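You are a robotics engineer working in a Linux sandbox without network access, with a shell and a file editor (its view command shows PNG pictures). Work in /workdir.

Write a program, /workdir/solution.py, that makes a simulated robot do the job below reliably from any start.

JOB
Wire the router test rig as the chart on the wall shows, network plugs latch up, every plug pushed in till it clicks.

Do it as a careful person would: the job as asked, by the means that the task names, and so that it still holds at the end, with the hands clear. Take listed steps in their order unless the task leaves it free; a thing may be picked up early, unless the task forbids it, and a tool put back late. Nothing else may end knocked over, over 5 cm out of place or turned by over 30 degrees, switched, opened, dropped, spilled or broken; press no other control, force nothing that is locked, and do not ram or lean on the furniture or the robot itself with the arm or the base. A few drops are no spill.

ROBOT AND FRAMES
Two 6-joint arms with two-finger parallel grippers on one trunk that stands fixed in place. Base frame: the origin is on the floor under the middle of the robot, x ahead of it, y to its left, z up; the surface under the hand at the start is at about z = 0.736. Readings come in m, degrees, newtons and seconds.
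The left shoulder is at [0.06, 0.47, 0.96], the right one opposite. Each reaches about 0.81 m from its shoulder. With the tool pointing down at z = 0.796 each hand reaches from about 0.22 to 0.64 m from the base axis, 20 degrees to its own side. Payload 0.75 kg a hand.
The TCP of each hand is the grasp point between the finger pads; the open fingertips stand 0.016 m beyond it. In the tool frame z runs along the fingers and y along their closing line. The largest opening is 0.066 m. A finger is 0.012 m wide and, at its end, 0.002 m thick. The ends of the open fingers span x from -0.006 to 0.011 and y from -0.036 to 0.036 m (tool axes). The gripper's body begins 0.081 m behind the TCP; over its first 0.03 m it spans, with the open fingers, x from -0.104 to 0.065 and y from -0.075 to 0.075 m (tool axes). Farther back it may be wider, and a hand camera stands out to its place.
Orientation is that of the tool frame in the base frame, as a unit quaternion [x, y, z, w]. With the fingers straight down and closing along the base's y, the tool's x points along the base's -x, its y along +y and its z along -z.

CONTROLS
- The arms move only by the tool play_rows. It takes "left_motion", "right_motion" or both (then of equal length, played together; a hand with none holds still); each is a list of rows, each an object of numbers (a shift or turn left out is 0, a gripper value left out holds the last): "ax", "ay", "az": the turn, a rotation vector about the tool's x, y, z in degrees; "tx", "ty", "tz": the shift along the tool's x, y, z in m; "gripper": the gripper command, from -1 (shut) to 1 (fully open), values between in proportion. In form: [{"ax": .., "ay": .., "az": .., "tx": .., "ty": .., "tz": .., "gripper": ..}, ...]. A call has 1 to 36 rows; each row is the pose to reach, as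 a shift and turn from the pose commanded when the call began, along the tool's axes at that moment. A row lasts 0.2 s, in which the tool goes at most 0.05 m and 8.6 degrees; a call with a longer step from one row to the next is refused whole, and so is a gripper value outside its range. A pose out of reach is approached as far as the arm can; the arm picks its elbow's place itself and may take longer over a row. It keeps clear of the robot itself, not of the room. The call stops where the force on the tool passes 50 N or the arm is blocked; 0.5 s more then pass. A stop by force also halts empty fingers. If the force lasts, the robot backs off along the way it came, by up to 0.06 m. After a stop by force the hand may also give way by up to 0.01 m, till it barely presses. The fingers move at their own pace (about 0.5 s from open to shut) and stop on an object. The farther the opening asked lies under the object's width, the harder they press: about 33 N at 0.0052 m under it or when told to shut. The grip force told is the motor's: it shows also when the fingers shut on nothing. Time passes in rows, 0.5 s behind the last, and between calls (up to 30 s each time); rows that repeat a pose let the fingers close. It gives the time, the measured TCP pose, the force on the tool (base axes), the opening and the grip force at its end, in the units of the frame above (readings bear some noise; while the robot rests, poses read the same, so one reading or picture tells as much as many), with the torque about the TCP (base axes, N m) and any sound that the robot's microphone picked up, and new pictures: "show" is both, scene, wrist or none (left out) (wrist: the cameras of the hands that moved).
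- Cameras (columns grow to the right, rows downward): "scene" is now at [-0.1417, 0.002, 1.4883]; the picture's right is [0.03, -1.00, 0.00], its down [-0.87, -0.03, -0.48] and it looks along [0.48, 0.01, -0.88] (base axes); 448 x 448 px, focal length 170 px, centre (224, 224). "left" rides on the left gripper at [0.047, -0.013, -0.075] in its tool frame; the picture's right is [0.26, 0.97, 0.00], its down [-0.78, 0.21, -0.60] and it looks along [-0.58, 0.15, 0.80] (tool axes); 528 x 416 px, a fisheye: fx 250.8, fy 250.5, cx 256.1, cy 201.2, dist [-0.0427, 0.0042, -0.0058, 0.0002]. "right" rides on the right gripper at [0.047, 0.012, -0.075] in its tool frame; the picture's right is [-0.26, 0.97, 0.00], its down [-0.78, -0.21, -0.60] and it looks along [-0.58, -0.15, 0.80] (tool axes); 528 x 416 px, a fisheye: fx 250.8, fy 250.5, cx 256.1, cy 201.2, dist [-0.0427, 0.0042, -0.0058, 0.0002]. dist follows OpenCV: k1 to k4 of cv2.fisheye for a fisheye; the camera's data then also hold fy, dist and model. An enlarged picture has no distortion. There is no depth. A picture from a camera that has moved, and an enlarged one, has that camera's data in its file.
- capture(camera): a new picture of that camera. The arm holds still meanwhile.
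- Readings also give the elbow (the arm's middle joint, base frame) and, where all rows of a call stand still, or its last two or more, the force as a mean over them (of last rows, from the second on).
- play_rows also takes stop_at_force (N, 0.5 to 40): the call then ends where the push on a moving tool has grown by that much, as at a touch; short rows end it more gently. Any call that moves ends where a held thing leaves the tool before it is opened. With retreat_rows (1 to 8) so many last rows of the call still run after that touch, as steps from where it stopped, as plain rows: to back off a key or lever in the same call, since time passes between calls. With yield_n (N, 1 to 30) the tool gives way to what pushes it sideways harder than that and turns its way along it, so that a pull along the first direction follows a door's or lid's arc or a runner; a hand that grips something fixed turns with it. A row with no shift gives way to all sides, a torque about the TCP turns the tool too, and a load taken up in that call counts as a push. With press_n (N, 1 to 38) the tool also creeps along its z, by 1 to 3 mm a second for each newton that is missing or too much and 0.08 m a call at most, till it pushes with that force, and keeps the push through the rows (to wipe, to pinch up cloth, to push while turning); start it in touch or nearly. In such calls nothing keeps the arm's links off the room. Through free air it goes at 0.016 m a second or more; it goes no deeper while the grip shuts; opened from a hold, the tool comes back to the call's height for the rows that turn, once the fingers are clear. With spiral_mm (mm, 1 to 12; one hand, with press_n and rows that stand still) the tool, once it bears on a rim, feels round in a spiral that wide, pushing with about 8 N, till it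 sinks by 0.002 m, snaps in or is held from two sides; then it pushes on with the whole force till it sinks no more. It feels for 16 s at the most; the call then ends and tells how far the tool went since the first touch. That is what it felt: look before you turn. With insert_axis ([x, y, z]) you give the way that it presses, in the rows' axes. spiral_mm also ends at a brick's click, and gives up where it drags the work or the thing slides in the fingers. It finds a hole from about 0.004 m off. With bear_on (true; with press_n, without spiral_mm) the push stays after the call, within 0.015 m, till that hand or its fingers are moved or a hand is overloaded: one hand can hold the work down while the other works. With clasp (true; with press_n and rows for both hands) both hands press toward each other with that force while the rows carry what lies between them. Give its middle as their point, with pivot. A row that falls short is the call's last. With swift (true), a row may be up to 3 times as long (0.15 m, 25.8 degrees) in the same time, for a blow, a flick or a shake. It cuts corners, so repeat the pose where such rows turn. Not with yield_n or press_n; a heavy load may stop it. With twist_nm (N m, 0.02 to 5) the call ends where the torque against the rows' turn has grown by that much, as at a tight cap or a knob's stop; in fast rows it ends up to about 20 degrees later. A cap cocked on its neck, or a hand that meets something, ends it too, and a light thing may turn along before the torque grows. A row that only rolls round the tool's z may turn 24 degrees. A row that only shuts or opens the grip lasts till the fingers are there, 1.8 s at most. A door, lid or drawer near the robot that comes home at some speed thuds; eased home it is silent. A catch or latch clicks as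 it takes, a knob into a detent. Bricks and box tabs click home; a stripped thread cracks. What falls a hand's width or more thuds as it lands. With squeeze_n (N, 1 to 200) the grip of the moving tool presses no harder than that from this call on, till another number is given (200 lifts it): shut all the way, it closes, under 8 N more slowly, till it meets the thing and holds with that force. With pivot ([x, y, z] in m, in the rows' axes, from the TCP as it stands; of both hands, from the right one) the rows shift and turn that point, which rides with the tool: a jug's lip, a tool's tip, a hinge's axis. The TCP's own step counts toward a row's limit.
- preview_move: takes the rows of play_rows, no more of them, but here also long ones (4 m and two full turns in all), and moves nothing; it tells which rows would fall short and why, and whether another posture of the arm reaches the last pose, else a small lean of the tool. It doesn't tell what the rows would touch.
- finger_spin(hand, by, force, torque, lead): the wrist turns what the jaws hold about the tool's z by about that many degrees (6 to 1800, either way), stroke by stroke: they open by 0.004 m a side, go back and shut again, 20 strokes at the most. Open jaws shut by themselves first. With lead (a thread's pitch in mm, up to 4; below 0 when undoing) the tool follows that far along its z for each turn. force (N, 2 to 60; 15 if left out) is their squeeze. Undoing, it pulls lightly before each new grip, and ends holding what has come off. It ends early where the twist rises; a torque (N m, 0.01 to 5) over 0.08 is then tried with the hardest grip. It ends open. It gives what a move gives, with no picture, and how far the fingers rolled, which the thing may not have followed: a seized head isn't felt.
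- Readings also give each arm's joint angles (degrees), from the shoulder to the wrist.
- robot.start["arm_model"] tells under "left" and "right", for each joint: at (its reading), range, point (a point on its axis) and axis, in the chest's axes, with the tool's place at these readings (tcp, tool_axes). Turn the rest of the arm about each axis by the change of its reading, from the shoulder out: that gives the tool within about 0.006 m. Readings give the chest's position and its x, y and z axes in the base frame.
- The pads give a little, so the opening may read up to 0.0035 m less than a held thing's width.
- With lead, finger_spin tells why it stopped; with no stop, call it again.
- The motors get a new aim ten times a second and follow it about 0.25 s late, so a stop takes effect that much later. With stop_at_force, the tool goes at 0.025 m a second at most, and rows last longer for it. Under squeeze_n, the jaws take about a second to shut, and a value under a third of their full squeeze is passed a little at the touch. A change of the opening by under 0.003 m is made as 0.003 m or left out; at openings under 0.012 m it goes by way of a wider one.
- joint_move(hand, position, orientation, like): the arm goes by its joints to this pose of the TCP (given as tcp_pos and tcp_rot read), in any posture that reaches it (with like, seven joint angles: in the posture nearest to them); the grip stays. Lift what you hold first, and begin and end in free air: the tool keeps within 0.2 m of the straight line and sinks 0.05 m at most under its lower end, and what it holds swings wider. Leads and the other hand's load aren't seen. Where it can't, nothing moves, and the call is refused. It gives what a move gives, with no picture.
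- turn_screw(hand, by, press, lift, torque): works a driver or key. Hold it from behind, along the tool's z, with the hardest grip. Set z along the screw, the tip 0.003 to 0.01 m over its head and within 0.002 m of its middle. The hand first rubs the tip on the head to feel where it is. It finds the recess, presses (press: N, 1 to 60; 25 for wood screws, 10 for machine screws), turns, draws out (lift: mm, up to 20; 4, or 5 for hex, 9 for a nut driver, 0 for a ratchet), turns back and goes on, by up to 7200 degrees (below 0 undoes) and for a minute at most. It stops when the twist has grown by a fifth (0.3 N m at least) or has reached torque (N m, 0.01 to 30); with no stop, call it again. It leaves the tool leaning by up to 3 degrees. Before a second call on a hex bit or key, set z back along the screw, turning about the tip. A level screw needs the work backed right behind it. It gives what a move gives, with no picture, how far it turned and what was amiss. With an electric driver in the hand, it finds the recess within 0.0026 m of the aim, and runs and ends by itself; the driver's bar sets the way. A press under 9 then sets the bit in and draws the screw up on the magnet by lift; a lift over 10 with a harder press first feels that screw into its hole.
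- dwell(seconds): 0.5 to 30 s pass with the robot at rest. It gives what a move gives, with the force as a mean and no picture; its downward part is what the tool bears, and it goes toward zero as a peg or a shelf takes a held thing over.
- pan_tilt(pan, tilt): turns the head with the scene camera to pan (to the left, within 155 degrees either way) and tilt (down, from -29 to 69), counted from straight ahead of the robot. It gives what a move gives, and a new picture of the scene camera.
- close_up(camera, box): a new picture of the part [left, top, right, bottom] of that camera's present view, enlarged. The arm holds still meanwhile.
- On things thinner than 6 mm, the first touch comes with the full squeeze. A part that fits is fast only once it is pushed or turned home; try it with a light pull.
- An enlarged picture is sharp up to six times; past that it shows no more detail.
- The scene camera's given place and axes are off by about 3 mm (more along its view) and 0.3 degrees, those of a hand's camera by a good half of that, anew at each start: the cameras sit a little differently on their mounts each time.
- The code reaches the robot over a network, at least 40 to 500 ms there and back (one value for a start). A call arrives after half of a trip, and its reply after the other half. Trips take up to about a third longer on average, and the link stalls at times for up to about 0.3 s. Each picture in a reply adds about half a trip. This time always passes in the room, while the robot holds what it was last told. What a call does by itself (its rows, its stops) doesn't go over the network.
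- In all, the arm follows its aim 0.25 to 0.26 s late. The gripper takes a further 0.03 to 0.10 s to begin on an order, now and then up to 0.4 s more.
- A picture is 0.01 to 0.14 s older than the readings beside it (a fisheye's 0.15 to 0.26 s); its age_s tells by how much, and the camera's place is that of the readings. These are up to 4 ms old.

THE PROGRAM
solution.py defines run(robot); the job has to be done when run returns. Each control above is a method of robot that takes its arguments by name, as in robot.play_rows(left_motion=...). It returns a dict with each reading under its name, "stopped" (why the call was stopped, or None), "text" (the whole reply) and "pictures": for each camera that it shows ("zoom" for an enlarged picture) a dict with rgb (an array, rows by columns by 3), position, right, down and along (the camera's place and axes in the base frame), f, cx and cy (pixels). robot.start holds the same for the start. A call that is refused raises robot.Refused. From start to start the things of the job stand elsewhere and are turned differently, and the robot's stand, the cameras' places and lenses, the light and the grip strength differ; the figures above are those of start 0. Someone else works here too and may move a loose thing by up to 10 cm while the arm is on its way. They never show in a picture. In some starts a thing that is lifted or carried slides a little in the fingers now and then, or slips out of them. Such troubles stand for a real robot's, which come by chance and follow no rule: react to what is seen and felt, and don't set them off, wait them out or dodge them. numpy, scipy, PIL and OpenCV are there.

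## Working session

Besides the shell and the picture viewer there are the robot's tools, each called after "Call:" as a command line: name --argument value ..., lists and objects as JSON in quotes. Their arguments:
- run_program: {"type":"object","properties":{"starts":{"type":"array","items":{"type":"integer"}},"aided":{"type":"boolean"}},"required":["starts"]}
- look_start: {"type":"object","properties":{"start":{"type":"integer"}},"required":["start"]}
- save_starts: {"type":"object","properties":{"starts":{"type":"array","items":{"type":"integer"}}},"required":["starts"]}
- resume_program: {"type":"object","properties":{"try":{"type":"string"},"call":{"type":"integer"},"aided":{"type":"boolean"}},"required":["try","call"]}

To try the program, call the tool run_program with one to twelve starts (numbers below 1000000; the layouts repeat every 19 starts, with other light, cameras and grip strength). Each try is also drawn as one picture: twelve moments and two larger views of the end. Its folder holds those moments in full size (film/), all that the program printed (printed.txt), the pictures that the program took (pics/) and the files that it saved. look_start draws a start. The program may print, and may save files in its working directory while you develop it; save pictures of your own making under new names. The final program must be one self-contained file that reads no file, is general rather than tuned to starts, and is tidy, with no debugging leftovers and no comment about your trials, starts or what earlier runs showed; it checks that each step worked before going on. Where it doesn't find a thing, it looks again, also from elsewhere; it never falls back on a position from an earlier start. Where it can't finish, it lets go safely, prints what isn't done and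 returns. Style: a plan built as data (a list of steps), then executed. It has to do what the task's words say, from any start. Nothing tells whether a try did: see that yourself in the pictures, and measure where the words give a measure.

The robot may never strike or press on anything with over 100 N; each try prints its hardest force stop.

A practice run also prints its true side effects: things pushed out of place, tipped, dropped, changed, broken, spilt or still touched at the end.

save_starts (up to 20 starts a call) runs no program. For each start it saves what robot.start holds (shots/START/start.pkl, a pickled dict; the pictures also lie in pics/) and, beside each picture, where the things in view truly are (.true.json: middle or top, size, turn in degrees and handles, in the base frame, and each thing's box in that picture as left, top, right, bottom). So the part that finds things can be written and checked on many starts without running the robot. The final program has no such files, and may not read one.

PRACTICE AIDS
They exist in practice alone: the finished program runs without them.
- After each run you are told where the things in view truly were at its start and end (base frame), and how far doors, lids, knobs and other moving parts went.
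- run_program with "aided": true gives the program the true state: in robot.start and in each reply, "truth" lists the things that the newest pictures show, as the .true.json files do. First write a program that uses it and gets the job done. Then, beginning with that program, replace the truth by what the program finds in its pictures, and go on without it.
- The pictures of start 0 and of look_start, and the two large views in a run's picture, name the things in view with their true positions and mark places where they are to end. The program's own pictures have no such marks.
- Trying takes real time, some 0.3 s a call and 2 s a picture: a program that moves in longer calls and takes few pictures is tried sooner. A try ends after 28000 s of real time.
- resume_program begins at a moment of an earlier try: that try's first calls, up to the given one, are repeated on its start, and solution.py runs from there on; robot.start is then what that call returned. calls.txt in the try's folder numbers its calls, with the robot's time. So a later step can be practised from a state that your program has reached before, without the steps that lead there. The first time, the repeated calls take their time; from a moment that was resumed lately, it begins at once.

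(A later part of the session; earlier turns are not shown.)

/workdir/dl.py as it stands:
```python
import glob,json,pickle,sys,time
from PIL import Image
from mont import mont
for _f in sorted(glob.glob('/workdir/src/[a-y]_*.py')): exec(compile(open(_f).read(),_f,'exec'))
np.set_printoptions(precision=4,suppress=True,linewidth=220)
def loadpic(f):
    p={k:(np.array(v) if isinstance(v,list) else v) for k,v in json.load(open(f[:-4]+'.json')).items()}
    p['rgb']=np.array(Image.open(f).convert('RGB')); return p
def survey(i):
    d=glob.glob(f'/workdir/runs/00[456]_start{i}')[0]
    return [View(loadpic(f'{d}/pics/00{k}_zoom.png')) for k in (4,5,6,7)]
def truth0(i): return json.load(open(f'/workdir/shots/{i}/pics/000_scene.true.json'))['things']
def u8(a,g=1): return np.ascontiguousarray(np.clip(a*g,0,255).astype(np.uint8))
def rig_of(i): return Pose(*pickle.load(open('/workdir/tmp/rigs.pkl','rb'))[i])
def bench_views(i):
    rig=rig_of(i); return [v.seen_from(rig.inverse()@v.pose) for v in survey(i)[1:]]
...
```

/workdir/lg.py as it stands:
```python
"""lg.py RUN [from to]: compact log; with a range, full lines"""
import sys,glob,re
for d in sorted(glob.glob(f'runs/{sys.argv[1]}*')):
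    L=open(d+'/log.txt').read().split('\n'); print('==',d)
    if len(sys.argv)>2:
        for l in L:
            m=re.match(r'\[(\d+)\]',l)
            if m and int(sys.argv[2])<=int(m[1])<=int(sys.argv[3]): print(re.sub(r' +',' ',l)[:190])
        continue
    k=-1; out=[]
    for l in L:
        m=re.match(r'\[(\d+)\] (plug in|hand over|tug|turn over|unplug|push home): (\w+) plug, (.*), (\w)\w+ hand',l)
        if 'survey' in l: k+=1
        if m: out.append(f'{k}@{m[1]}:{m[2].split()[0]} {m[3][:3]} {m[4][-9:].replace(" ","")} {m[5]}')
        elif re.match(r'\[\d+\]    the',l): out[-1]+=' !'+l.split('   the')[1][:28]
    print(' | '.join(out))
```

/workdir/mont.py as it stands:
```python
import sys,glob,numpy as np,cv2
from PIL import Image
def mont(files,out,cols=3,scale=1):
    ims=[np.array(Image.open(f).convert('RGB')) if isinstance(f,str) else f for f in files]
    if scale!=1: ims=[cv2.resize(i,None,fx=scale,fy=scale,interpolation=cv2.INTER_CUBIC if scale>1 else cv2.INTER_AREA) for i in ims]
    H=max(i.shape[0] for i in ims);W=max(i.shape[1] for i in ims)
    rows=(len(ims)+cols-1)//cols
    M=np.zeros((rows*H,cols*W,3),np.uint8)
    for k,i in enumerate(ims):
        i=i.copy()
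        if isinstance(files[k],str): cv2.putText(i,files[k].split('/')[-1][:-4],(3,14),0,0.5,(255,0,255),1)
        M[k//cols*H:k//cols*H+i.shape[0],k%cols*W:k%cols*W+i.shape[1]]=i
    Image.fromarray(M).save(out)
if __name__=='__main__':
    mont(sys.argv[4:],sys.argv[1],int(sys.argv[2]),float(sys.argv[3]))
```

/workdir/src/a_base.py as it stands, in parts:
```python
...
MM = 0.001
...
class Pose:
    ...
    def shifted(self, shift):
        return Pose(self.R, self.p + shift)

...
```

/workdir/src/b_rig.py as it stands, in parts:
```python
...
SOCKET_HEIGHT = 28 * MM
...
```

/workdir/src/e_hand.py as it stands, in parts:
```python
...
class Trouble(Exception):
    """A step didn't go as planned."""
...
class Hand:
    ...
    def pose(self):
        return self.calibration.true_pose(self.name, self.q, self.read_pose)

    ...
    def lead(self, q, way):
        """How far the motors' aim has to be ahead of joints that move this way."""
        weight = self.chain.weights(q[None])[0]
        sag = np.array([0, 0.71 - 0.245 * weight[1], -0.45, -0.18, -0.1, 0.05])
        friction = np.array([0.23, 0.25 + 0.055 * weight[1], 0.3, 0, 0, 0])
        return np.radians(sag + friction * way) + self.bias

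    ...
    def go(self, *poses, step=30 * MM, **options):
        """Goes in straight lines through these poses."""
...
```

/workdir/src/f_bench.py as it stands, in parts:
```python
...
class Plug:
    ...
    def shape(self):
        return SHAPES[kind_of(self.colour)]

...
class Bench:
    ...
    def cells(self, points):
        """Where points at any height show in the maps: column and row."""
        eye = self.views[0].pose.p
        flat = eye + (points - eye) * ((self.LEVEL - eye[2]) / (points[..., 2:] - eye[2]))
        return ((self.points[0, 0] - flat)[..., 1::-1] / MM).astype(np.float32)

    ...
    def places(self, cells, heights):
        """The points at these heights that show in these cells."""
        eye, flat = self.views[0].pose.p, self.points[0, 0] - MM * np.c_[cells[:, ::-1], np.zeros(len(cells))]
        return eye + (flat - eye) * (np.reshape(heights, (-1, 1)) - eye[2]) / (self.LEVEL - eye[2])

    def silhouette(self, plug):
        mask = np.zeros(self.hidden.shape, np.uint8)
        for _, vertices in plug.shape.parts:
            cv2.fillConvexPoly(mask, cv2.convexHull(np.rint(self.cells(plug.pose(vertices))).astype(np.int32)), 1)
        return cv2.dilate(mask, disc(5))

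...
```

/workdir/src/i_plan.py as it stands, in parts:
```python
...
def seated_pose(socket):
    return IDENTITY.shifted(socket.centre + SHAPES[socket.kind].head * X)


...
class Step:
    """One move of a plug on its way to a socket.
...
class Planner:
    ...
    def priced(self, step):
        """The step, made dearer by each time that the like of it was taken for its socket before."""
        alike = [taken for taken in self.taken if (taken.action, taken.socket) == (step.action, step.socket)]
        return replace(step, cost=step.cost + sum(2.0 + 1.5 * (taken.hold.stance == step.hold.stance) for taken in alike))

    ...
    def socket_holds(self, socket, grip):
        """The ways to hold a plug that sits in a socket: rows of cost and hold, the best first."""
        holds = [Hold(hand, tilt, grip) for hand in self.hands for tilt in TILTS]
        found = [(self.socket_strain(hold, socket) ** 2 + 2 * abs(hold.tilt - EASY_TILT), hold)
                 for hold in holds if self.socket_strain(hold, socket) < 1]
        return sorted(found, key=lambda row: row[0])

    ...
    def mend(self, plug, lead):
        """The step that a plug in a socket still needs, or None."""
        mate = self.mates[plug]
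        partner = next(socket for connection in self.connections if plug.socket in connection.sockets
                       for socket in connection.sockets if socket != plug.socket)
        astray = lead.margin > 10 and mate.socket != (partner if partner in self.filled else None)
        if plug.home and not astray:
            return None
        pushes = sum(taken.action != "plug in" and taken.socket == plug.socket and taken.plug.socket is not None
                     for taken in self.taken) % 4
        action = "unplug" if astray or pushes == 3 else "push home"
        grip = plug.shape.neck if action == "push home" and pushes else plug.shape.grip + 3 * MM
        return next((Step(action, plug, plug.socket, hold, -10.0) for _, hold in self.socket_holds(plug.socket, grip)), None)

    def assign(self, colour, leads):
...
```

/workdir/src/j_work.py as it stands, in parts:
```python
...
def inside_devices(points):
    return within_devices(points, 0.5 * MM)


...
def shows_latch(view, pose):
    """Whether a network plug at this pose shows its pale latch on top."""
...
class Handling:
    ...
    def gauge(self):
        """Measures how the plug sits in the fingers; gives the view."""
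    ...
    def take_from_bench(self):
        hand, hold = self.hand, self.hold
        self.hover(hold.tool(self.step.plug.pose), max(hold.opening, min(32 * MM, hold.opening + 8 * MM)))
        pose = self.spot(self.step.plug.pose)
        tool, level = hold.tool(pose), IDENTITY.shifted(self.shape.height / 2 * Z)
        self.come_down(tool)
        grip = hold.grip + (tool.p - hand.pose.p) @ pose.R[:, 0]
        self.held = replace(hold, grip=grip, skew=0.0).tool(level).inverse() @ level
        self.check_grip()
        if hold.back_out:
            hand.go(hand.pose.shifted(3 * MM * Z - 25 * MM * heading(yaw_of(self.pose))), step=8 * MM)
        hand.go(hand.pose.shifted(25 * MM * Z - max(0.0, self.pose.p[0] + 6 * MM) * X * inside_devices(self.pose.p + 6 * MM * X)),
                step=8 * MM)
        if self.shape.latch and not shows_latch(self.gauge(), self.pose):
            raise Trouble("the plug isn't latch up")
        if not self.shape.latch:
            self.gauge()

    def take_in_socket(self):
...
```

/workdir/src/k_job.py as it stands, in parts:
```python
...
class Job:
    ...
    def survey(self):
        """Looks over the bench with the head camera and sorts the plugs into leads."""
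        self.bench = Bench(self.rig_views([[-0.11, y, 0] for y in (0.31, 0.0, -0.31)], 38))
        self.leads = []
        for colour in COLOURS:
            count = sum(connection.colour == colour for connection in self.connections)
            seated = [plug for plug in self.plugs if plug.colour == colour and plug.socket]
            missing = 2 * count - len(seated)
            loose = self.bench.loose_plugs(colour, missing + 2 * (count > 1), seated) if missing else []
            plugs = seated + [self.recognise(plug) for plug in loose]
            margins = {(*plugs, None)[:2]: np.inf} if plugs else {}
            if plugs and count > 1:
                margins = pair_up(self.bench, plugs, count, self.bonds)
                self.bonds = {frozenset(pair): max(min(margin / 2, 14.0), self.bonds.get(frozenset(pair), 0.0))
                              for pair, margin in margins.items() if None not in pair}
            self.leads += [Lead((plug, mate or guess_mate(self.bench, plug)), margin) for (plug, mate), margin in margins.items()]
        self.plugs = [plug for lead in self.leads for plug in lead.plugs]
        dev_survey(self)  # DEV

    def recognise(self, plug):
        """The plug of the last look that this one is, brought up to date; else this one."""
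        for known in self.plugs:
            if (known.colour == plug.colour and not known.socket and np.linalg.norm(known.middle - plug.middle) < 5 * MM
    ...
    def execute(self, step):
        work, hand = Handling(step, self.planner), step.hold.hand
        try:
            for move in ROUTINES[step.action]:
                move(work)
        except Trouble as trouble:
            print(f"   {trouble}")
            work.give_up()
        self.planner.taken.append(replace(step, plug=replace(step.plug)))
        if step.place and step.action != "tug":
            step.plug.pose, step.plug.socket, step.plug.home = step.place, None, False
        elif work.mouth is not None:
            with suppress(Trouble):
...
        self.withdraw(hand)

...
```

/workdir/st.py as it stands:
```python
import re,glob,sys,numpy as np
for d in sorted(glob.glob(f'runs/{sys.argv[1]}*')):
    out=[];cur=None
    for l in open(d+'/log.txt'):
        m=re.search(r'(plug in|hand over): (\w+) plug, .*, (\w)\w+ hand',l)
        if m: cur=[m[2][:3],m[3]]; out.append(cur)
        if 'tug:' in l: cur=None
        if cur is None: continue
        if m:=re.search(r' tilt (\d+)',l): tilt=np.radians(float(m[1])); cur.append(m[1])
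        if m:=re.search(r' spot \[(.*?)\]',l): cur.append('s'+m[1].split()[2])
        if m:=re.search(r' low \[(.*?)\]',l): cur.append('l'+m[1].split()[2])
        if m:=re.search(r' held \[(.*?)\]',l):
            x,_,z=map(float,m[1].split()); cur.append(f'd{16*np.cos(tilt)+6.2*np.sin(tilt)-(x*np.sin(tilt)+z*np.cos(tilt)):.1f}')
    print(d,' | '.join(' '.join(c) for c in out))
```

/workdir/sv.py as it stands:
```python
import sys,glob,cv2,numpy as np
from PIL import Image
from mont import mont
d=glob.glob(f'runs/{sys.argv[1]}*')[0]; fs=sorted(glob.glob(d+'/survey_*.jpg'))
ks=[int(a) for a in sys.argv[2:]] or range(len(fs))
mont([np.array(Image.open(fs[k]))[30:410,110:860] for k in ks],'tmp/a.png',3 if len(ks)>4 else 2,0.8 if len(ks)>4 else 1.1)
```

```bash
            with suppress(Trouble):
                hand.go(hand.pose.shifted(22 * MM * Z - 5 * MM * X), step=10 * MM)
            self.inspect(hand, step.plug, step.socket, work.clicked or (work.pressed and step.action == "push home"))
        self.withdraw(hand)

    def check_all(self):
        """Looks at each plug in its socket from close by."""
        holds = {plug: self.planner.socket_holds(plug.socket, plug.shape.neck)[0][1] for plug in self.plugs}
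        for hand in self.hands:
            for plug in sorted((plug for plug in holds if holds[plug].hand is hand), key=lambda plug: -hand.side * plug.socket.y):
                tool = holds[plug].carrying(plug.pose).shifted(HOVER * Z + 10 * MM * X)
                with suppress(Trouble):
                    hand.go(above(tool), tool, opening=30 * MM)
                    self.inspect(hand, plug, plug.socket, True)
            self.withdraw(hand)

    def all_home(self):
        return sum(plug.home for plug in self.plugs) == 2 * len(self.connections)

    def wire(self):
        """Looks, plans and takes the plan's first step, till all plugs are home."""
        vain_looks = 0
        for _ in range(MOST_MOVES):
            self.survey()
            plan = self.planner.plan(self.bench, self.leads)
            if plan:
                step, vain_looks = plan[0], 0
                print(f"{step.action}: {step.plug.colour} plug, {step.socket.name}, {step.hold.hand.name} hand")
                dev_plan(plan)  # DEV
                self.execute(step)
            elif self.all_home():
                self.check_all()
                if self.all_home():
                    return
            elif vain_looks < len(HEAD_POSES):
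                vain_looks += 1
                self.turn_head(*HEAD_POSES[vain_looks % len(HEAD_POSES)])
            else:
                raise Trouble("no loose plug can be found and taken")
        raise Trouble("too many moves have failed")

    def report(self):
        home = {plug.socket for plug in self.plugs if plug.home}
        for connection in self.connections:
            print(f"{'Done' if set(connection.sockets) <= home else 'Not done'}: {connection}")
        if not self.connections:
            print("Not done: no lead is plugged in")


def run(robot):
    job = Job(robot)
    plan = [job.clear_view, job.locate_rig, job.read_chart, job.calibrate_hands, job.wire]
    plan.insert(4, lambda: dev_resume(job))  # DEV
    try:
        for stage in plan:
            stage()
    except Trouble as trouble:
        print(f"Stopped: {trouble}")
        for hand in job.hands:
            with suppress(Trouble):
                job.withdraw(hand) if job.rig else hand.swing_to_rest()
    job.report()
'''
s=s.replace('''
    @property
    def filled(self):
        return [plug.socket for plug in self.plugs if plug.socket]
''','').replace('MOST_MOVES = 24','MOST_MOVES = 26')
open('src/k_job.py','w').write(s)
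s=open('src/z_dev.py').read()
a=s.index('def dev(tag'); b=s.index('def dev_survey')
s=s[:a]+'''def dev(tag, h, v, pose, share, socket=None):
    print(f'      {tag} {fmt(pose.shifted(-seated_pose(socket).p) if socket else pose)} share {share:.2f}', f'gap {h.gap*1000:.1f}' if h else SOCKETS.index(socket))
    DEV['pics'].append((f"{DEV['n']} {tag} {share:.2f}", socket.kind if socket else DEV['kind'], slim(v.picture), (v.pose.R, v.pose.p), h and (h.name, h.pose.R, h.pose.p), h and h.gap, (pose.R, pose.p)))
'''+s[b:]
a=s.index('def dev_seated'); b=s.index('def dev_follow')
s=s[:a]+'''def dev_resume(job):
    for k, home in DEV_SEATED:
        c = next(c.colour for c in job.connections if SOCKETS[k] in c.sockets); job.plugs.append(Plug(c, seated_pose(SOCKETS[k]), 1.0, SOCKETS[k], home))
'''+s[b:]
s=s.replace("s = plan[0]; print(f'      at {fmt(s.plug.pose)} tilt {np.degrees(s.hold.tilt):.0f}","s = plan[0]; DEV['kind'] = kind_of(s.plug.colour); print(f'      at {fmt(s.plug.pose)} tilt {np.degrees(s.hold.tilt):.0f} skew {np.degrees(s.hold.skew):.0f}")
s=s.replace("def slim(p): return {k: v for k, v in p.items() if k != 'truth'}","def slim(p): return {**{k: v for k, v in p.items() if k not in ('truth', 'rgb')}, 'png': cv2.imencode('.png', np.asarray(p['rgb'], np.uint8))[1]}")
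open('src/z_dev.py','w').write(s)
E
cat > build.sh <<'E'
#!/bin/sh
# ./build.sh [final | 'extra dev line']
cd /workdir
if [ "$1" = final ]; then cat src/[a-y]_*.py | grep -v '# DEV$' > solution.py; else (cat src/[a-y]_*.py src/z_dev.py; echo "DEV_SEATED = []"; echo "$1") > solution.py; fi
python3 -m py_compile solution.py
E
cat >> dl.py <<'E'
def fat(p): return {**p,'rgb':cv2.imdecode(p['png'],-1)} if 'png' in p else p
def dev(*a): pass
E
cat > hv.py <<'E'
from dl import *
d=glob.glob(f'runs/{sys.argv[1]}*')[0]; P=pickle.load(open(d+'/pics.pkl','rb')); want=sys.argv[2:]; ims=[]
for tag,kind,pic,cam,tool,gap,pose in P:
    if tag.split()[0] in want or tag.split()[1] in want:
        v=View(fat(pic),Pose(*cam)); im=u8(v.rgb,1.35); T=Pose(*pose)
        for q in v.project(T(outline(SHAPES[kind],v,T,1.5*MM).points)): cv2.circle(im,tuple(map(int,q+.5)),1,(255,0,255),-1)
        im=np.ascontiguousarray(im[::-1,::-1]); cv2.putText(im,tag,(5,25),0,0.9,(0,255,255),2); ims.append(cv2.resize(im,(300,300),interpolation=cv2.INTER_AREA))
mont(ims,'tmp/a.png',min(5,len(ims)),1)
E
python3 - <<'E'
s=open('/workdir/op.py').read()
s=s.replace("None if so is None else SOCKETS[so]) for","None if so is None else SOCKETS[so],so is not None) for").replace("View(p,Pose(r,t))","View(fat(p),Pose(r,t))").replace("job.planner.halfway(s)","job.planner.free_place(s)").replace("round(np.degrees(s.hold.tilt)),","round(np.degrees(s.hold.tilt)),round(np.degrees(s.hold.skew)),")
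s=s.replace("    job.rig_views=","    job.bonds={frozenset(job.plugs[i] for i in l):min(m/2,14) for l,m in S[k][3] if None not in l and m<1e9}\n    job.rig_views=")
s=s.replace("for s in plan:","for s in plan[:4]:")
open('/workdir/op.py','w').write(s)
E
./build.sh && python3 op.py 018_start2 0 1 5 && cp tmp/a.png tmp/b.png && python3 op.py 018_start0 8 12 13 14
```

```text
Traceback (most recent call last):
  File "/workdir/op.py", line 21, in <module>
    job=load(sys.argv[1],k); t0=time.time(); job.survey(); t1=time.time(); plan=job.planner.plan(job.bench,job.leads); print(k,'time',round(t1-t0,1),round(time.time()-t1,1),[round(l.margin) for l in job.leads if l.margin<1e9])
  File "/workdir/op.py", line 9, in load
    d=glob.glob(f'runs/{run}*')[0]; S=pickle.load(open(d+'/surveys.pkl','rb')); job=Job(R)
                                                  ~~~~^^^^^^^^^^^^^^^^^^^^^^^
FileNotFoundError: [Errno 2] No such file or directory: 'runs/018_start2/surveys.pkl'
```

```bash
cd /workdir && ls -la runs/01[78]*/*.pkl | awk '{print $5,$9}'; ls runs/004_start1 runs/004_start1/pics shots/0 2>&1 | head -30 | tr '\n' ' '; ls tmp | tr '\n' ' '; df -h . | tail -1; python3 op.py 018_start1 0 9 13 16 && python3 op.py 018_start3 4 7 14
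```

```text
2356 runs/018_start0/cal.pkl
142628 runs/018_start0/notes.pkl
2356 runs/018_start1/cal.pkl
116369 runs/018_start1/notes.pkl
34376903 runs/018_start1/surveys.pkl
2356 runs/018_start2/cal.pkl
108050 runs/018_start2/notes.pkl
16744660 runs/018_start2/pics.pkl
2356 runs/018_start3/cal.pkl
119843 runs/018_start3/notes.pkl
30758702 runs/018_start3/surveys.pkl
ls: cannot access 'runs/004_start1/pics': No such file or directory runs/004_start1: calls.txt film.png printed.txt solution.py truth.json  shots/0: pics start.pkl a.png b.png b1.py bundle.py c.png c1.py charts.png dev.py e.py f1.py f2.py f3.py f4.py f5.py fric.py front.npy g1.py g2.py g3.py len.py loc.py net.png p0.py p1.py p2.py plot.py plugs.pkl pw.png rigs.pkl s1.py t1.py z_exp.py /dev/vda        252G  1.8G   80G   3% /
0 time 8.7 2.5 [37, 38, 37]
   plug in blue 2 left 25 0 23 28 False 2.1 [-74.7 275.4   6. ] [11.9 -0.1  0.4] 0.88
   plug in blue 0 left 18 0 23 28 False 2.5 [-82.4 316.4   5.7] [11.3  0.5  0.4] 0.91
   plug in black 5 left 25 0 20 25 False 3.9 [-87.4  84.5   4.9] [29.4  1.2  0. ] 0.96
   plug in black 7 left 25 0 20 25 False 3.9 [-38.3  41.5   4.7] [22.1  1.9  0.1] 0.92
9 time 8.5 1.9 [37, 24, 41]
   plug in yellow 10 right 32 34 23 36 False -1.9 [-35.1 -44.2   5.7] [-37.3   0.5   0.4] 0.94
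   plug in black 8 left 40 0 20 25 False -0.9 [ -56.  -191.1    4.8] [-39.6   1.7   0.1] 0.96
   plug in black 6 left 25 -18 26 26 False -0.6 [13.1 40.   5.6] [ 5.1 -0.4 -0. ] 0.56
   plug in green 13 right 25 0 23 28 False 4.1 [-133.8 -309.     5.8] [-28.2   0.3  -0.2] 0.94
13 time 7.0 2.0 [39, 24, 110]
   plug in black 6 left 40 0 26 18 False -0.9 [16.2 39.   5. ] [2.  1.4 0. ] 0.56
   tug yellow 10 left 12 0 0 15 False -0.3 [-55.5 -62.1   5.4] [-47.3   1.1   0.2] 0.94
16 time 7.3 1.5 [39, 25, 105]
   plug in black 6 left 32 0 26 18 False -1.3 [12.4 39.8  5.7] [ 4.4 -0.5  0. ] 0.57
   hand over yellow 10 left 25 0 28 21 False -0.1 [-75.4 -48.7   5.8] [-53.1   0.2   0.3] 0.97
4 time 9.7 1.8 [28, 40, 40]
   plug in black 7 left 25 0 20 25 False -2.1 [-37.9   9.7   4.9] [-24.1   1.4  -0. ] 0.97
   plug in green 13 right 40 -18 23 33 False 0.1 [  -0.2 -216.9    5.8] [38.2  0.4  0.2] 0.97
   tug black 9 right 12 0 0 15 False 1.8 [ -31.8 -208.9    4.7] [-45.2   1.9   0.1] 0.75
   plug in blue 2 left 25 0 23 28 False 2.4 [-35.5 204.5   5.6] [17.2  0.8  0.4] 0.93
7 time 10.1 1.6 [97, 40, 40]
   plug in green 13 right 40 -18 23 33 False -3.9 [  -0.2 -216.8    5.8] [38.3  0.4  0.2] 0.97
   plug in black 7 left 25 0 20 25 False -2.2 [-37.8   9.8   4.9] [-24.    1.5  -0. ] 0.97
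   tug yellow 4 right 12 0 0 15 False 1.2 [-7.2 -8.5  5.8] [24.2  0.2 -0.5] 0.96
   plug in blue 2 left 25 0 23 28 False 2.4 [-35.5 204.5   5.6] [17.2  0.7  0.4] 0.93
14 time 5.1 1.6 [72, 40, 40]
   tug yellow 4 right 12 0 0 15 False 1.1 [-7.3 -8.2  6. ] [24.9 -0.1 -0.4] 0.97
```

```bash
cd /workdir && cat > ed.py <<'E'
def sub(f,a,b):
    f='/workdir/src/'+[n for n in __import__('os').listdir('/workdir/src') if n.startswith(f+'_')][0]
    s=open(f).read(); assert s.count(a)==1,(f,s.count(a),a); open(f,'w').write(s.replace(a,b))
E
python3 - <<'E'
from ed import sub
sub('j','''        hand.go(hand.pose.shifted(25 * MM * Z - max(0.0, self.pose.p[0] + 6 * MM) * X * inside_devices(self.pose.p + 6 * MM * X)),
                step=8 * MM)
        if self.shape.latch and not shows_latch(self.gauge(), self.pose):
            raise Trouble("the plug isn't latch up")
        if not self.shape.latch:
            self.gauge()
''','''        hand.go(hand.pose.shifted(25 * MM * Z - 6 * MM * X), step=8 * MM)
        view = self.gauge()
        if self.shape.latch and not shows_latch(view, self.pose):
            raise Trouble("the plug isn't latch up")
''')
sub('i','''        pushes = sum(taken.action != "plug in" and taken.socket == plug.socket and taken.plug.socket is not None
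                     for taken in self.taken) % 4
''','''        pushes = sum(taken.action in ("push home", "unplug") and taken.socket == plug.socket for taken in self.taken) % 4
''')
sub('i','''        return next((Step(action, plug, plug.socket, hold, -10.0) for _, hold in self.socket_holds(plug.socket, grip)), None)
''','''        steps = [self.priced(Step(action, plug, plug.socket, hold, cost - 12)) for cost, hold in self.socket_holds(plug.socket, grip)]
        return min(steps, key=lambda step: step.cost, default=None)
''')
sub('k','self.planner.taken.append(replace(step, plug=replace(step.plug)))','self.planner.taken.append(step)')
sub('k','''        self.plugs = [plug for lead in self.leads for plug in lead.plugs]
''','''        self.plugs = [plug for lead in self.leads for plug in lead.plugs]
        for plug, connection in itertools.product(self.plugs, self.connections):
            for socket in set(connection.sockets) - {other.socket for other in self.plugs}:
                if plug.colour == connection.colour and not plug.socket and self.bench.hangs_in(plug, socket):
                    plug.pose, plug.socket = seated_pose(socket), socket
''')
sub('f','''    def silhouette(self''','''    def hangs_in(self, plug, socket):
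        """Whether a plug that was taken to lie on the bench must rather be up in this socket."""
        tip = self.places(self.cells(plug.pose.p)[None], SOCKET_HEIGHT)[0]
        return plug.score > 0 and plug.pose.p[0] > 5 * MM and abs(tip[1] - socket.y) < 5 * MM

    def silhouette(self''')
E
./build.sh && python3 op.py 018_start1 9
```

```text
9 time 7.3 1.8 [37, 24, 41]
   push home black 6 left 25 0 24 24 False -11.9 [ 9. 36. 28.] [0. 0. 0.] 0.56
   plug in yellow 10 right 32 34 23 36 False -1.9 [-35.1 -44.2   5.7] [-37.3   0.5   0.4] 0.94
   plug in black 8 left 40 0 20 25 False -0.9 [ -56.  -191.1    4.8] [-39.6   1.7   0.1] 0.96
   plug in green 13 right 25 0 23 28 False 4.1 [-133.8 -309.     5.8] [-28.2   0.3  -0.2] 0.94
```

Call:
run_program --starts '[4,5,6,7]'

```text
start 4: the program ran to its end; ended at 60 s after 36 calls; force stops 0; side effects: none; picture: runs/019_start4/film.png
truly, at the start (base frame, m): blue network lead middle [0.384, 0.402, 0.738]; blue network plug middle [0.364, 0.474, 0.741], turned -4.0 degrees; blue network plug middle [0.457, 0.445, 0.741], turned -76.0 degrees; yellow network lead middle [0.3, 0.111, 0.738]; yellow network plug middle [0.409, 0.132, 0.741], turned -89.0 degrees; yellow network plug middle [0.396, 0.064, 0.741], turned -102.0 degrees; green network lead middle [0.389, -0.051, 0.74]; green network plug middle [0.443, -0.107, 0.741], turned -151.0 degrees; green network plug middle [0.402, -0.126, 0.741], turned -154.0 degrees; power lead middle [0.324, 0.241, 0.737]; power plug middle [0.42, 0.242, 0.74], turned -100.0 degrees; power plug middle [0.414, 0.205, 0.74], turned -99.0 degrees; power lead middle [0.353, 0.298, 0.737]; power plug middle [0.447, 0.311, 0.74], turned -92.0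 degrees; power plug middle [0.446, 0.258, 0.74], turned -106.0 degrees; power lead middle [0.331, -0.014, 0.738]
truly, at the end (base frame, m): blue network lead middle [0.384, 0.402, 0.738]; blue network plug middle [0.364, 0.474, 0.741], turned -4.0 degrees; blue network plug middle [0.457, 0.445, 0.741], turned -76.0 degrees; yellow network lead middle [0.3, 0.111, 0.738]; yellow network plug middle [0.409, 0.132, 0.741], turned -89.0 degrees; yellow network plug middle [0.396, 0.064, 0.741], turned -102.0 degrees; green network lead middle [0.389, -0.051, 0.74]; green network plug middle [0.443, -0.107, 0.741], turned -151.0 degrees; green network plug middle [0.402, -0.126, 0.741], turned -154.0 degrees; power lead middle [0.324, 0.241, 0.737]; power plug middle [0.42, 0.242, 0.74], turned -100.0 degrees; power plug middle [0.414, 0.205, 0.74], turned -99.0 degrees; power lead middle [0.353, 0.298, 0.737]; power plug middle [0.447, 0.311, 0.74], turned -92.0 degrees; power plug middle [0.446, 0.258, 0.74], turned -106.0 degrees; power lead middle [0.331, -0.014, 0.738]
[34] Stopped: the right camera doesn't make out the rig
[36] Not done: black lead from power unit 5 V to switch 5 V
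[36] Not done: black lead from router 12 V to power unit 12 V
[36] Not done: black lead from modem 9 V to power unit 9 V
[36] Not done: yellow lead from router LAN 2 to switch 1
[36] Not done: green lead from switch 3 to disk station LAN
[36] Not done: blue lead from modem LAN to router WAN
-1 moves, 49 s

start 5: the program ran to its end; ended at 1422 s after 592 calls; force stops 6, the hardest at 57 N; side effects: none; picture: runs/019_start5/film.png
truly, at the start (base frame, m): blue network lead middle [0.268, 0.278, 0.733]; blue network plug middle [0.336, 0.316, 0.736], turned -80.0 degrees; blue network plug middle [0.343, 0.27, 0.736], turned -74.0 degrees; yellow network lead middle [0.299, 0.008, 0.733]; yellow network plug middle [0.398, 0.029, 0.736], turned -95.0 degrees; yellow network plug middle [0.406, -0.006, 0.736], turned -89.0 degrees; green network lead middle [0.309, -0.211, 0.733]; green network plug middle [0.392, -0.192, 0.736], turned -95.0 degrees; green network plug middle [0.36, -0.28, 0.736], turned -127.0 degrees; power lead middle [0.288, 0.207, 0.732]; power plug middle [0.363, 0.197, 0.736], turned -142.0 degrees; power plug middle [0.385, 0.164, 0.736], turned -107.0 degrees; power lead middle [0.34, 0.087, 0.732]; power plug middle [0.421, 0.116, 0.736], turned -91.0 degrees; power plug middle [0.444, 0.093, 0.736], turned -76.0 degrees; power lead middle [0.266, -0.117, 0.732]
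truly, at the end (base frame, m): blue network lead middle [0.414, 0.239, 0.743]; blue network plug middle [0.471, 0.224, 0.737], turned -134.0 degrees; blue network plug middle [0.486, 0.209, 0.76], turned -94.0 degrees; yellow network lead middle [0.362, -0.017, 0.745]; yellow network plug middle [0.419, 0.12, 0.744], turned -58.0 degrees; yellow network plug middle [0.473, -0.108, 0.76], turned -94.0 degrees; green network lead middle [0.397, -0.212, 0.753]; green network plug middle [0.471, -0.177, 0.76], turned -92.0 degrees; power lead middle [0.44, 0.187, 0.745]; power plug middle [0.485, 0.264, 0.76], turned -90.0 degrees; power plug middle [0.478, 0.053, 0.76], turned -94.0 degrees; power lead middle [0.386, 0.06, 0.743]; power plug middle [0.48, 0.105, 0.76], turned -92.0 degrees; power plug middle [0.476, 0.016, 0.76], turned -91.0 degrees; power lead middle [0.394, 0.002, 0.747]; power plug middle [0.475, -0.02, 0.76], turned -93.0 degrees
[90] the plug sits badly in the fingers
[105] the fingers stand 14.5 mm apart, so they don't hold the plug
[117] the fingers stand 14.5 mm apart, so they don't hold the plug
[295] the plug sits badly in the fingers
[310] the fingers stand 14.9 mm apart, so they don't hold the plug
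[395] the plug isn't where it was seen
[406] the fingers stand 14.9 mm apart, so they don't hold the plug
[565] the left hand was stopped: stopped in row 12 (left hand): the force on the tool passed its limit at 50 N (the 
[584] the plug can't be made out in the fingers
[590] Stopped: too many moves have failed
[592] Not done: yellow lead from router LAN 2 to switch 1
[592] Not done: blue lead from modem LAN to router WAN
25 moves, 1628 s

start 6: the program ran to its end; ended at 978 s after 485 calls; force stops 4, the hardest at 50 N; side effects: none; picture: runs/019_start6/film.png
truly, at the start (base frame, m): blue network lead middle [0.344, 0.374, 0.729]; blue network plug middle [0.42, 0.38, 0.732], turned -103.0 degrees; blue network plug middle [0.408, 0.326, 0.732], turned -118.0 degrees; yellow network lead middle [0.326, -0.106, 0.731]; yellow network plug middle [0.394, -0.024, 0.732], turned -39.0 degrees; yellow network plug middle [0.433, -0.088, 0.732], turned -88.0 degrees; green network lead middle [0.269, -0.248, 0.729]; green network plug middle [0.347, -0.239, 0.732], turned -114.0 degrees; green network plug middle [0.33, -0.287, 0.732], turned -81.0 degrees; power lead middle [0.323, 0.118, 0.728]; power plug middle [0.412, 0.16, 0.732], turned -79.0 degrees; power plug middle [0.422, 0.083, 0.732], turned -99.0 degrees; power lead middle [0.266, 0.046, 0.729]; power plug middle [0.382, 0.059, 0.732], turned -89.0 degrees; power plug middle [0.32, 0.044, 0.732], turned -55.0 degrees; power lead middle [0.297, -0.156, 0.728]
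truly, at the end (base frame, m): blue network lead middle [0.391, 0.234, 0.749]; blue network plug middle [0.462, 0.28, 0.756], turned -90.0 degrees; blue network plug middle [0.462, 0.187, 0.756], turned -91.0 degrees; yellow network lead middle [0.382, -0.007, 0.747]; yellow network plug middle [0.462, 0.118, 0.757], turned -90.0 degrees; yellow network plug middle [0.462, -0.131, 0.756], turned -92.0 degrees; green network lead middle [0.389, -0.234, 0.749]; power lead middle [0.383, 0.136, 0.747]; power plug middle [0.461, 0.242, 0.756], turned -90.0 degrees; power plug middle [0.46, 0.03, 0.756], turned -91.0 degrees; power lead middle [0.369, 0.034, 0.74]; power plug middle [0.46, 0.083, 0.756], turned -90.0 degrees; power plug middle [0.46, -0.007, 0.756], turned -90.0 degrees; power lead middle [0.367, -0.068, 0.742]; power plug middle [0.46, -0.042, 0.756], turned -90.0 degrees; switch plate middle [0.222, 0.539, 0.739], turned -90.0 degrees
[60] the plug sits badly in the fingers
[405] the plug isn't where it was seen
16 moves, 1084 s

start 7: the program ran to its end; ended at 1121 s after 512 calls; force stops 5, the hardest at 50 N; side effects: none; picture: runs/019_start7/film.png
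truly, at the start (base frame, m): blue network lead middle [0.259, 0.258, 0.744]; blue network plug middle [0.332, 0.278, 0.747], turned -88.0 degrees; blue network plug middle [0.332, 0.242, 0.747], turned -92.0 degrees; yellow network lead middle [0.286, -0.144, 0.745]; yellow network plug middle [0.38, -0.095, 0.747], turned -76.0 degrees; yellow network plug middle [0.393, -0.142, 0.747], turned -78.0 degrees; green network lead middle [0.28, -0.274, 0.744]; green network plug middle [0.353, -0.251, 0.747], turned -89.0 degrees; green network plug middle [0.354, -0.293, 0.747], turned -89.0 degrees; power lead middle [0.295, 0.19, 0.743]; power plug middle [0.382, 0.174, 0.746], turned -144.0 degrees; power plug middle [0.366, 0.111, 0.746], turned -133.0 degrees; power lead middle [0.262, 0.001, 0.743]; power plug middle [0.351, 0.034, 0.746], turned -70.0 degrees; power plug middle [0.354, 0.004, 0.746], turned -95.0 degrees; power lead middle [0.254, -0.2, 0.743]
truly, at the end (base frame, m): blue network lead middle [0.388, 0.208, 0.764]; blue network plug middle [0.462, 0.251, 0.771], turned -93.0 degrees; blue network plug middle [0.457, 0.157, 0.771], turned -93.0 degrees; yellow network lead middle [0.367, -0.032, 0.76]; yellow network plug middle [0.454, 0.089, 0.771], turned -92.0 degrees; yellow network plug middle [0.441, -0.16, 0.771], turned -95.0 degrees; green network lead middle [0.363, -0.262, 0.764]; green network plug middle [0.438, -0.228, 0.771], turned -93.0 degrees; green network plug middle [0.434, -0.303, 0.771], turned -93.0 degrees; power lead middle [0.377, 0.109, 0.757]; power plug middle [0.458, 0.213, 0.771], turned -93.0 degrees; power plug middle [0.447, 0.001, 0.771], turned -93.0 degrees; power lead middle [0.357, 0.013, 0.754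]; power plug middle [0.45, 0.054, 0.771], turned -93.0 degrees; power plug middle [0.446, -0.035, 0.771], turned -93.0 degrees; power lead middle [0.35, -0.098, 0.757]
[385] the plug is not fully in power unit 5 V
[440] the plug is not in power unit 5 V
16 moves, 1176 s
```

```bash
cd /workdir; python3 lg.py 019_start[567]; python3 st.py 019_start[567]; python3 lg.py 019_start4 0 34; python3 sv.py 019_start5 0 1 2 3 11 12 13 17 18 23 24 25
```

```text
== runs/019_start5
0@49:plug gre ationLAN r | 1@80:plug gre switch3 r ! plug sits badly in the fing | 2@99:plug gre switch3 r ! fingers stand 14.5 mm apart | 3@112:hand gre switch3 r ! fingers stand 14.5 mm apart | 4@124:tug gre switch3 r | 5@139:plug gre switch3 r | 6@165:plug bla unit9V l | 7@194:plug bla modem9V l | 8@221:plug blu outerWAN l | 9@251:tug blu modemLAN l | 10@264:plug blu modemLAN l ! plug sits badly in the fing | 11@304:plug blu modemLAN l ! fingers stand 14.9 mm apart | 12@317:tug blu modemLAN l | 13@331:plug bla witch5V r | 14@362:plug bla unit5V r | 15@391:hand blu modemLAN l ! plug isn't where it was see | 16@401:plug blu modemLAN l ! fingers stand 14.9 mm apart | 17@413:tug blu modemLAN l | 18@427:plug bla uter12V l | 19@455:tug bla unit12V l | 20@468:tug bla unit12V l | 21@481:plug bla unit12V l | 22@509:tug yel switch1 l | 23@524:plug yel switch1 r | 24@554:plug yel terLAN2 l ! left hand was stopped: stop | 25@576:plug yel terLAN2 l ! plug can't be made out in t
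== runs/019_start6
0@49:plug blu outerWAN l ! plug sits badly in the fing | 1@69:plug blu modemLAN l | 2@96:plug blu outerWAN l | 3@124:plug bla unit9V l | 4@150:plug bla modem9V l | 5@178:plug gre switch3 r | 6@209:plug gre ationLAN r | 7@238:plug bla unit12V r | 8@265:plug bla uter12V l | 9@296:plug yel switch1 r | 10@328:hand yel terLAN2 r | 11@346:plug bla witch5V r | 12@375:plug bla unit5V r | 13@403:plug yel terLAN2 l ! plug isn't where it was see | 14@411:tug yel terLAN2 r | 15@426:plug yel terLAN2 l
== runs/019_start7
0@49:plug bla uter12V l | 1@77:plug bla unit12V l | 2@105:plug gre switch3 r | 3@135:plug gre ationLAN r | 4@161:plug bla modem9V l | 5@192:plug bla unit9V l | 6@220:plug blu outerWAN l | 7@246:plug blu modemLAN l | 8@272:plug yel switch1 r | 9@302:plug yel terLAN2 l | 10@332:plug bla witch5V r | 11@361:plug bla unit5V r ! plug is not fully in power  | 12@391:push bla unit5V r ! plug is not in power unit 5 | 15@452:plug bla unit5V r
runs/019_start5 gre r 25 s4.4 l-1.6 d5.6 | gre r 18 s4.8 l-2.2 d6.2 | gre r 25 s5.4 l-2.1 | gre r 12 s5.3 l-2.7 | gre r 32 s5.2 l-1.8 d5.8 | bla l 18 s2.6 l-0.3 d3.9 | bla l 18 s4.3 l-0.2 d4.0 | blu l 25 s4.8 l0.1 d4.4 | blu l 18 s6.5 l-0.1 d-4.2 d-2.7 d-1.3 | blu l 40 s6.4 l3.2 | bla r 25 s2.7 l-1.6 d4.9 | bla r 25 s2.1 l-1.7 d5.7 | blu l 12 s6.6 | blu l 25 s6.8 l0.8 | bla l 25 s2.5 l0.2 d4.0 | bla l 25 s1.9 l0. d3.5 | yel r 25 s4.6 l-1.1 d5.9 | yel l 18 s5. l-0.3 | yel l 12 s8. l-0.6
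runs/019_start6 blu l 12 s5. l-0.4 d5.2 | blu l 18 s4.7 l-0.8 d5.1 | blu l 18 s3.8 l-0.8 d4.6 | bla l 25 s1.9 l-0.6 d3.8 | bla l 25 s4.1 l-0.3 d4.2 | gre r 25 s4.8 l-0.8 d5.4 | gre r 40 s5.9 l0.2 d4.1 | bla r 25 s2.8 l-0.6 d3.9 | bla l 25 s4.2 l-0.3 d4.5 | yel r 25 s4.8 l-0.6 d4.9 | yel r 18 s5.2 l-0.9 | bla r 25 s2.4 l-0.8 d3.9 | bla r 25 s2.5 l-0.7 d4.4 | yel l 18 s6.1 | yel l 18 s4.3 l-0.6 d5.9
runs/019_start7 bla l 25 s2. l-0.6 d4.4 | bla l 32 s2.4 l-0.4 d4.2 | gre r 25 s5.2 l-0.6 d5.5 | gre r 18 s4.9 l-1.2 d5.8 | bla l 18 s1.5 l-1.5 d4.7 | bla l 18 s2.5 l-1.2 d5.5 | blu l 25 s4.5 l-1. d5.1 | blu l 40 s4.6 l-0.5 d5.1 | yel r 25 s4.9 l-1. d5.3 | yel l 40 s4.4 l-0.1 d4.8 | bla r 25 s2.7 l-0.7 d5.0 | bla r 18 s2.8 l-1.2 d5.4 25 l0. | bla r 25 s2.2 l-1.2 d4.7
== runs/019_start4
[24] left 8 shots, miss 0.20
[31] right 0 shots, miss inf
[34] Stopped: the right camera doesn't make out the rig
```

View /workdir/tmp/a.png

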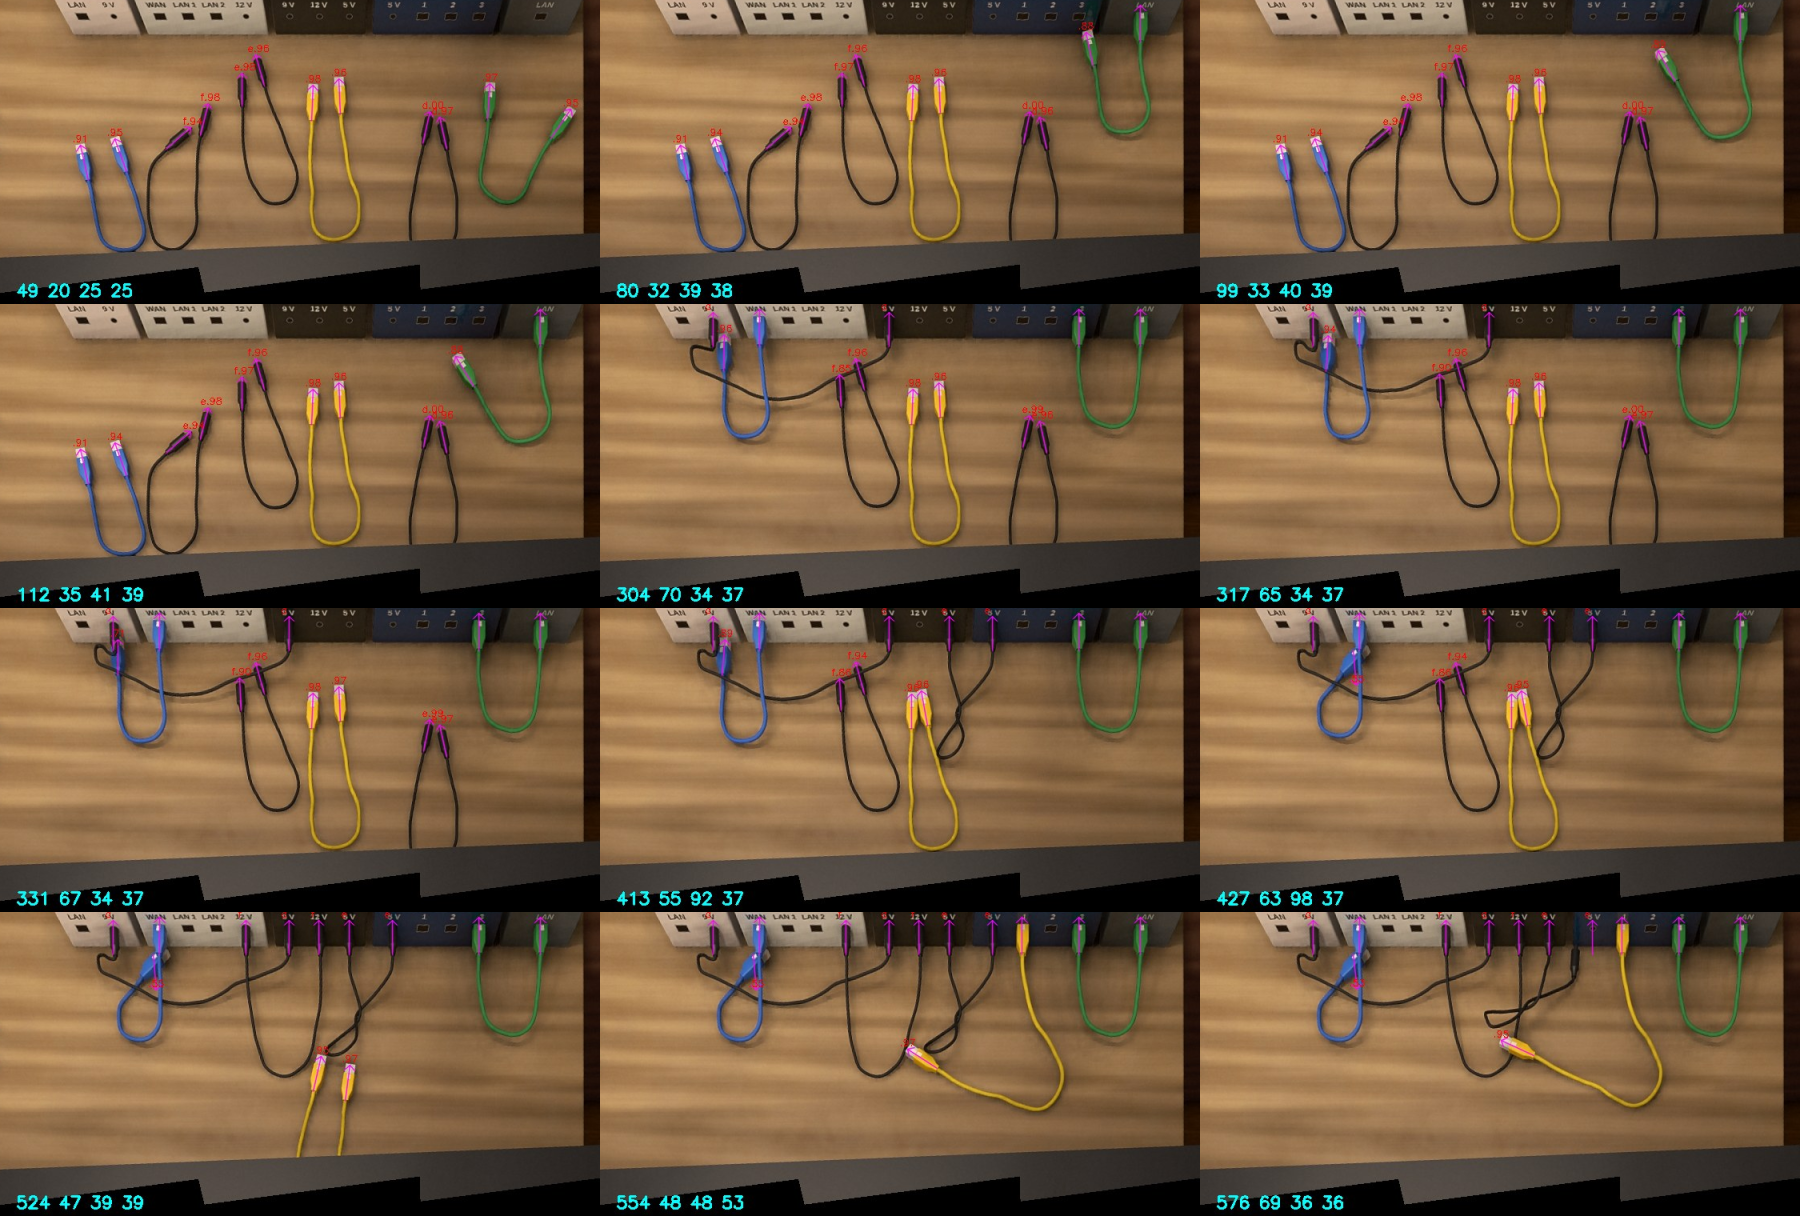

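```bash
cd /workdir && python3 lg.py 019_start5 80 123 | cut -c1-130 | grep -v survey; python3 lg.py 019_start5 554 566 | cut -c1-130; grep -h -A5 "skew -\?[13]" runs/019_start[567]/log.txt | grep -E "skew|shut" | sed 's/ \+/ /g; s/open.*//; s/shut.*gap/gap/' | paste - - ; python3 hv.py 019_start5 82 87 90 101 114 556 561 578 584
```

```text
== runs/019_start5
[80] plug in: green plug, switch 3, right hand
[80] at [ -1.3 -207.6 5.5] [11.2 0.9 -0.7] tilt 18 skew 0 grip 23 open 28 [(12, 'p', -5.4), (6, 'p', 1.8), (2, 'p', 1.8), (0, 'p',
[82] spot [ -1. -208. 4.8] [11.4 2.2 -8.7] share 0.98 gap 32.0
[84] low [ 1.2 1.2 -2.2] force [-3.7 -3.2 4.1]
[85] shut [ 1.1 1.6 -2.4] gap 13.2
[87] gauge [ -5.4 -204.3 28.4] [12.1 2.7 -2.9] share 0.95 gap 13.2
[87] latch 0.22
[90] gauge [ -21. -193.8 26.4] [ 0.2 0.1 -0.1] share 0.95 gap 13.2
[90] socket 0.69 [-0.1 -0. ]
[90] held [-19.8 0.7 17.9] room 0.6
[90] the plug sits badly in the fingers
[99] plug in: green plug, switch 3, right hand
[99] at [ -24.8 -172.4 5.7] [29.3 0.5 -0.5] tilt 25 skew 0 grip 23 open 28 [(12, 'p', -2.9), (6, 'p', 1.8), (2, 'p', 1.8), (0, 'p'
[101] spot [ -24.9 -172.6 5.4] [ 29.5 0.6 -10.7] share 0.94 gap 32.3
[104] low [-0.5 -0.6 -2.1] force [-7.4 -7.7 9.7]
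[105] shut [-2.1 2.3 -1.7] gap 14.5
[105] the fingers stand 14.5 mm apart, so they don't hold the plug
[112] hand over: green plug, switch 3, right hand
[112] at [ -26.4 -169.1 5.6] [31. 0.7 -0.4] tilt 12 skew 0 grip 23 open 28 [(12, 'h', -2.2), (6, 'p', 1.8), (2, 'p', 1.8), (0, 'p'
[114] spot [ -26.5 -169.4 5.3] [ 31. 0.7 -10.6] share 0.96 gap 31.7
[116] low [ 1.6 -0.1 -2.7] force [-6.8 -7.2 5.8]
[117] shut [ 1.2 0.7 -2.6] gap 14.5
[117] the fingers stand 14.5 mm apart, so they don't hold the plug
== runs/019_start5
[554] survey [48, 48, 53] 0 unseen
[554] plug in: yellow plug, router LAN 2, left hand
[554] at [-132.2 15.7 5.7] [56.4 0.4 -0.3] tilt 18 skew 0 grip 23 open 21 [(4, 'p', -2.1)] 
[558] spot [-132.5 14.3 5. ] [55.7 -0.7 -0.4] share 0.83 gap 29.4
[561] low [-0.5 -0.8 -0.3] force [-3.3 7.6 3.5]
[562] shut [-0.6 -0.6 -0.2] gap 13.2
[564] gauge [-139.2 14.1 30.8] [55.5 -0.4 0.4] share 0.90 gap 13.2
[564] latch 0.18
[565] stop stopped in row 12 (left hand): the force on the tool passed its limit at 50 N (the readings are from after the stop); t
[565] the left hand was stopped: stopped in row 12 (left hand): the force on the tool passed its limit at 50 N (the readings are f
[209] at [ -0.2 -216.5 5.7] [40.6 0.4 0.2] tilt 40 skew -18 grip 23 	[217] gap 13.2
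[403] at [-55.7 33.9 5.2] [54.5 1.8 -0.2] tilt 18 skew -18 grip 23 	[411] at [-55.7 33.9 5.3] [54.5 1.7 -0.2] tilt 12 skew 0 grip 0 
[246] at [-37.3 292.5 5.6] [44.2 0.8 -0.6] tilt 40 skew -18 grip 28 	[251] gap 13.3
[302] at [-17.6 -38. 5.5] [20.1 0.8 -0.6] tilt 40 skew -34 grip 23 	[311] gap 12.9
```

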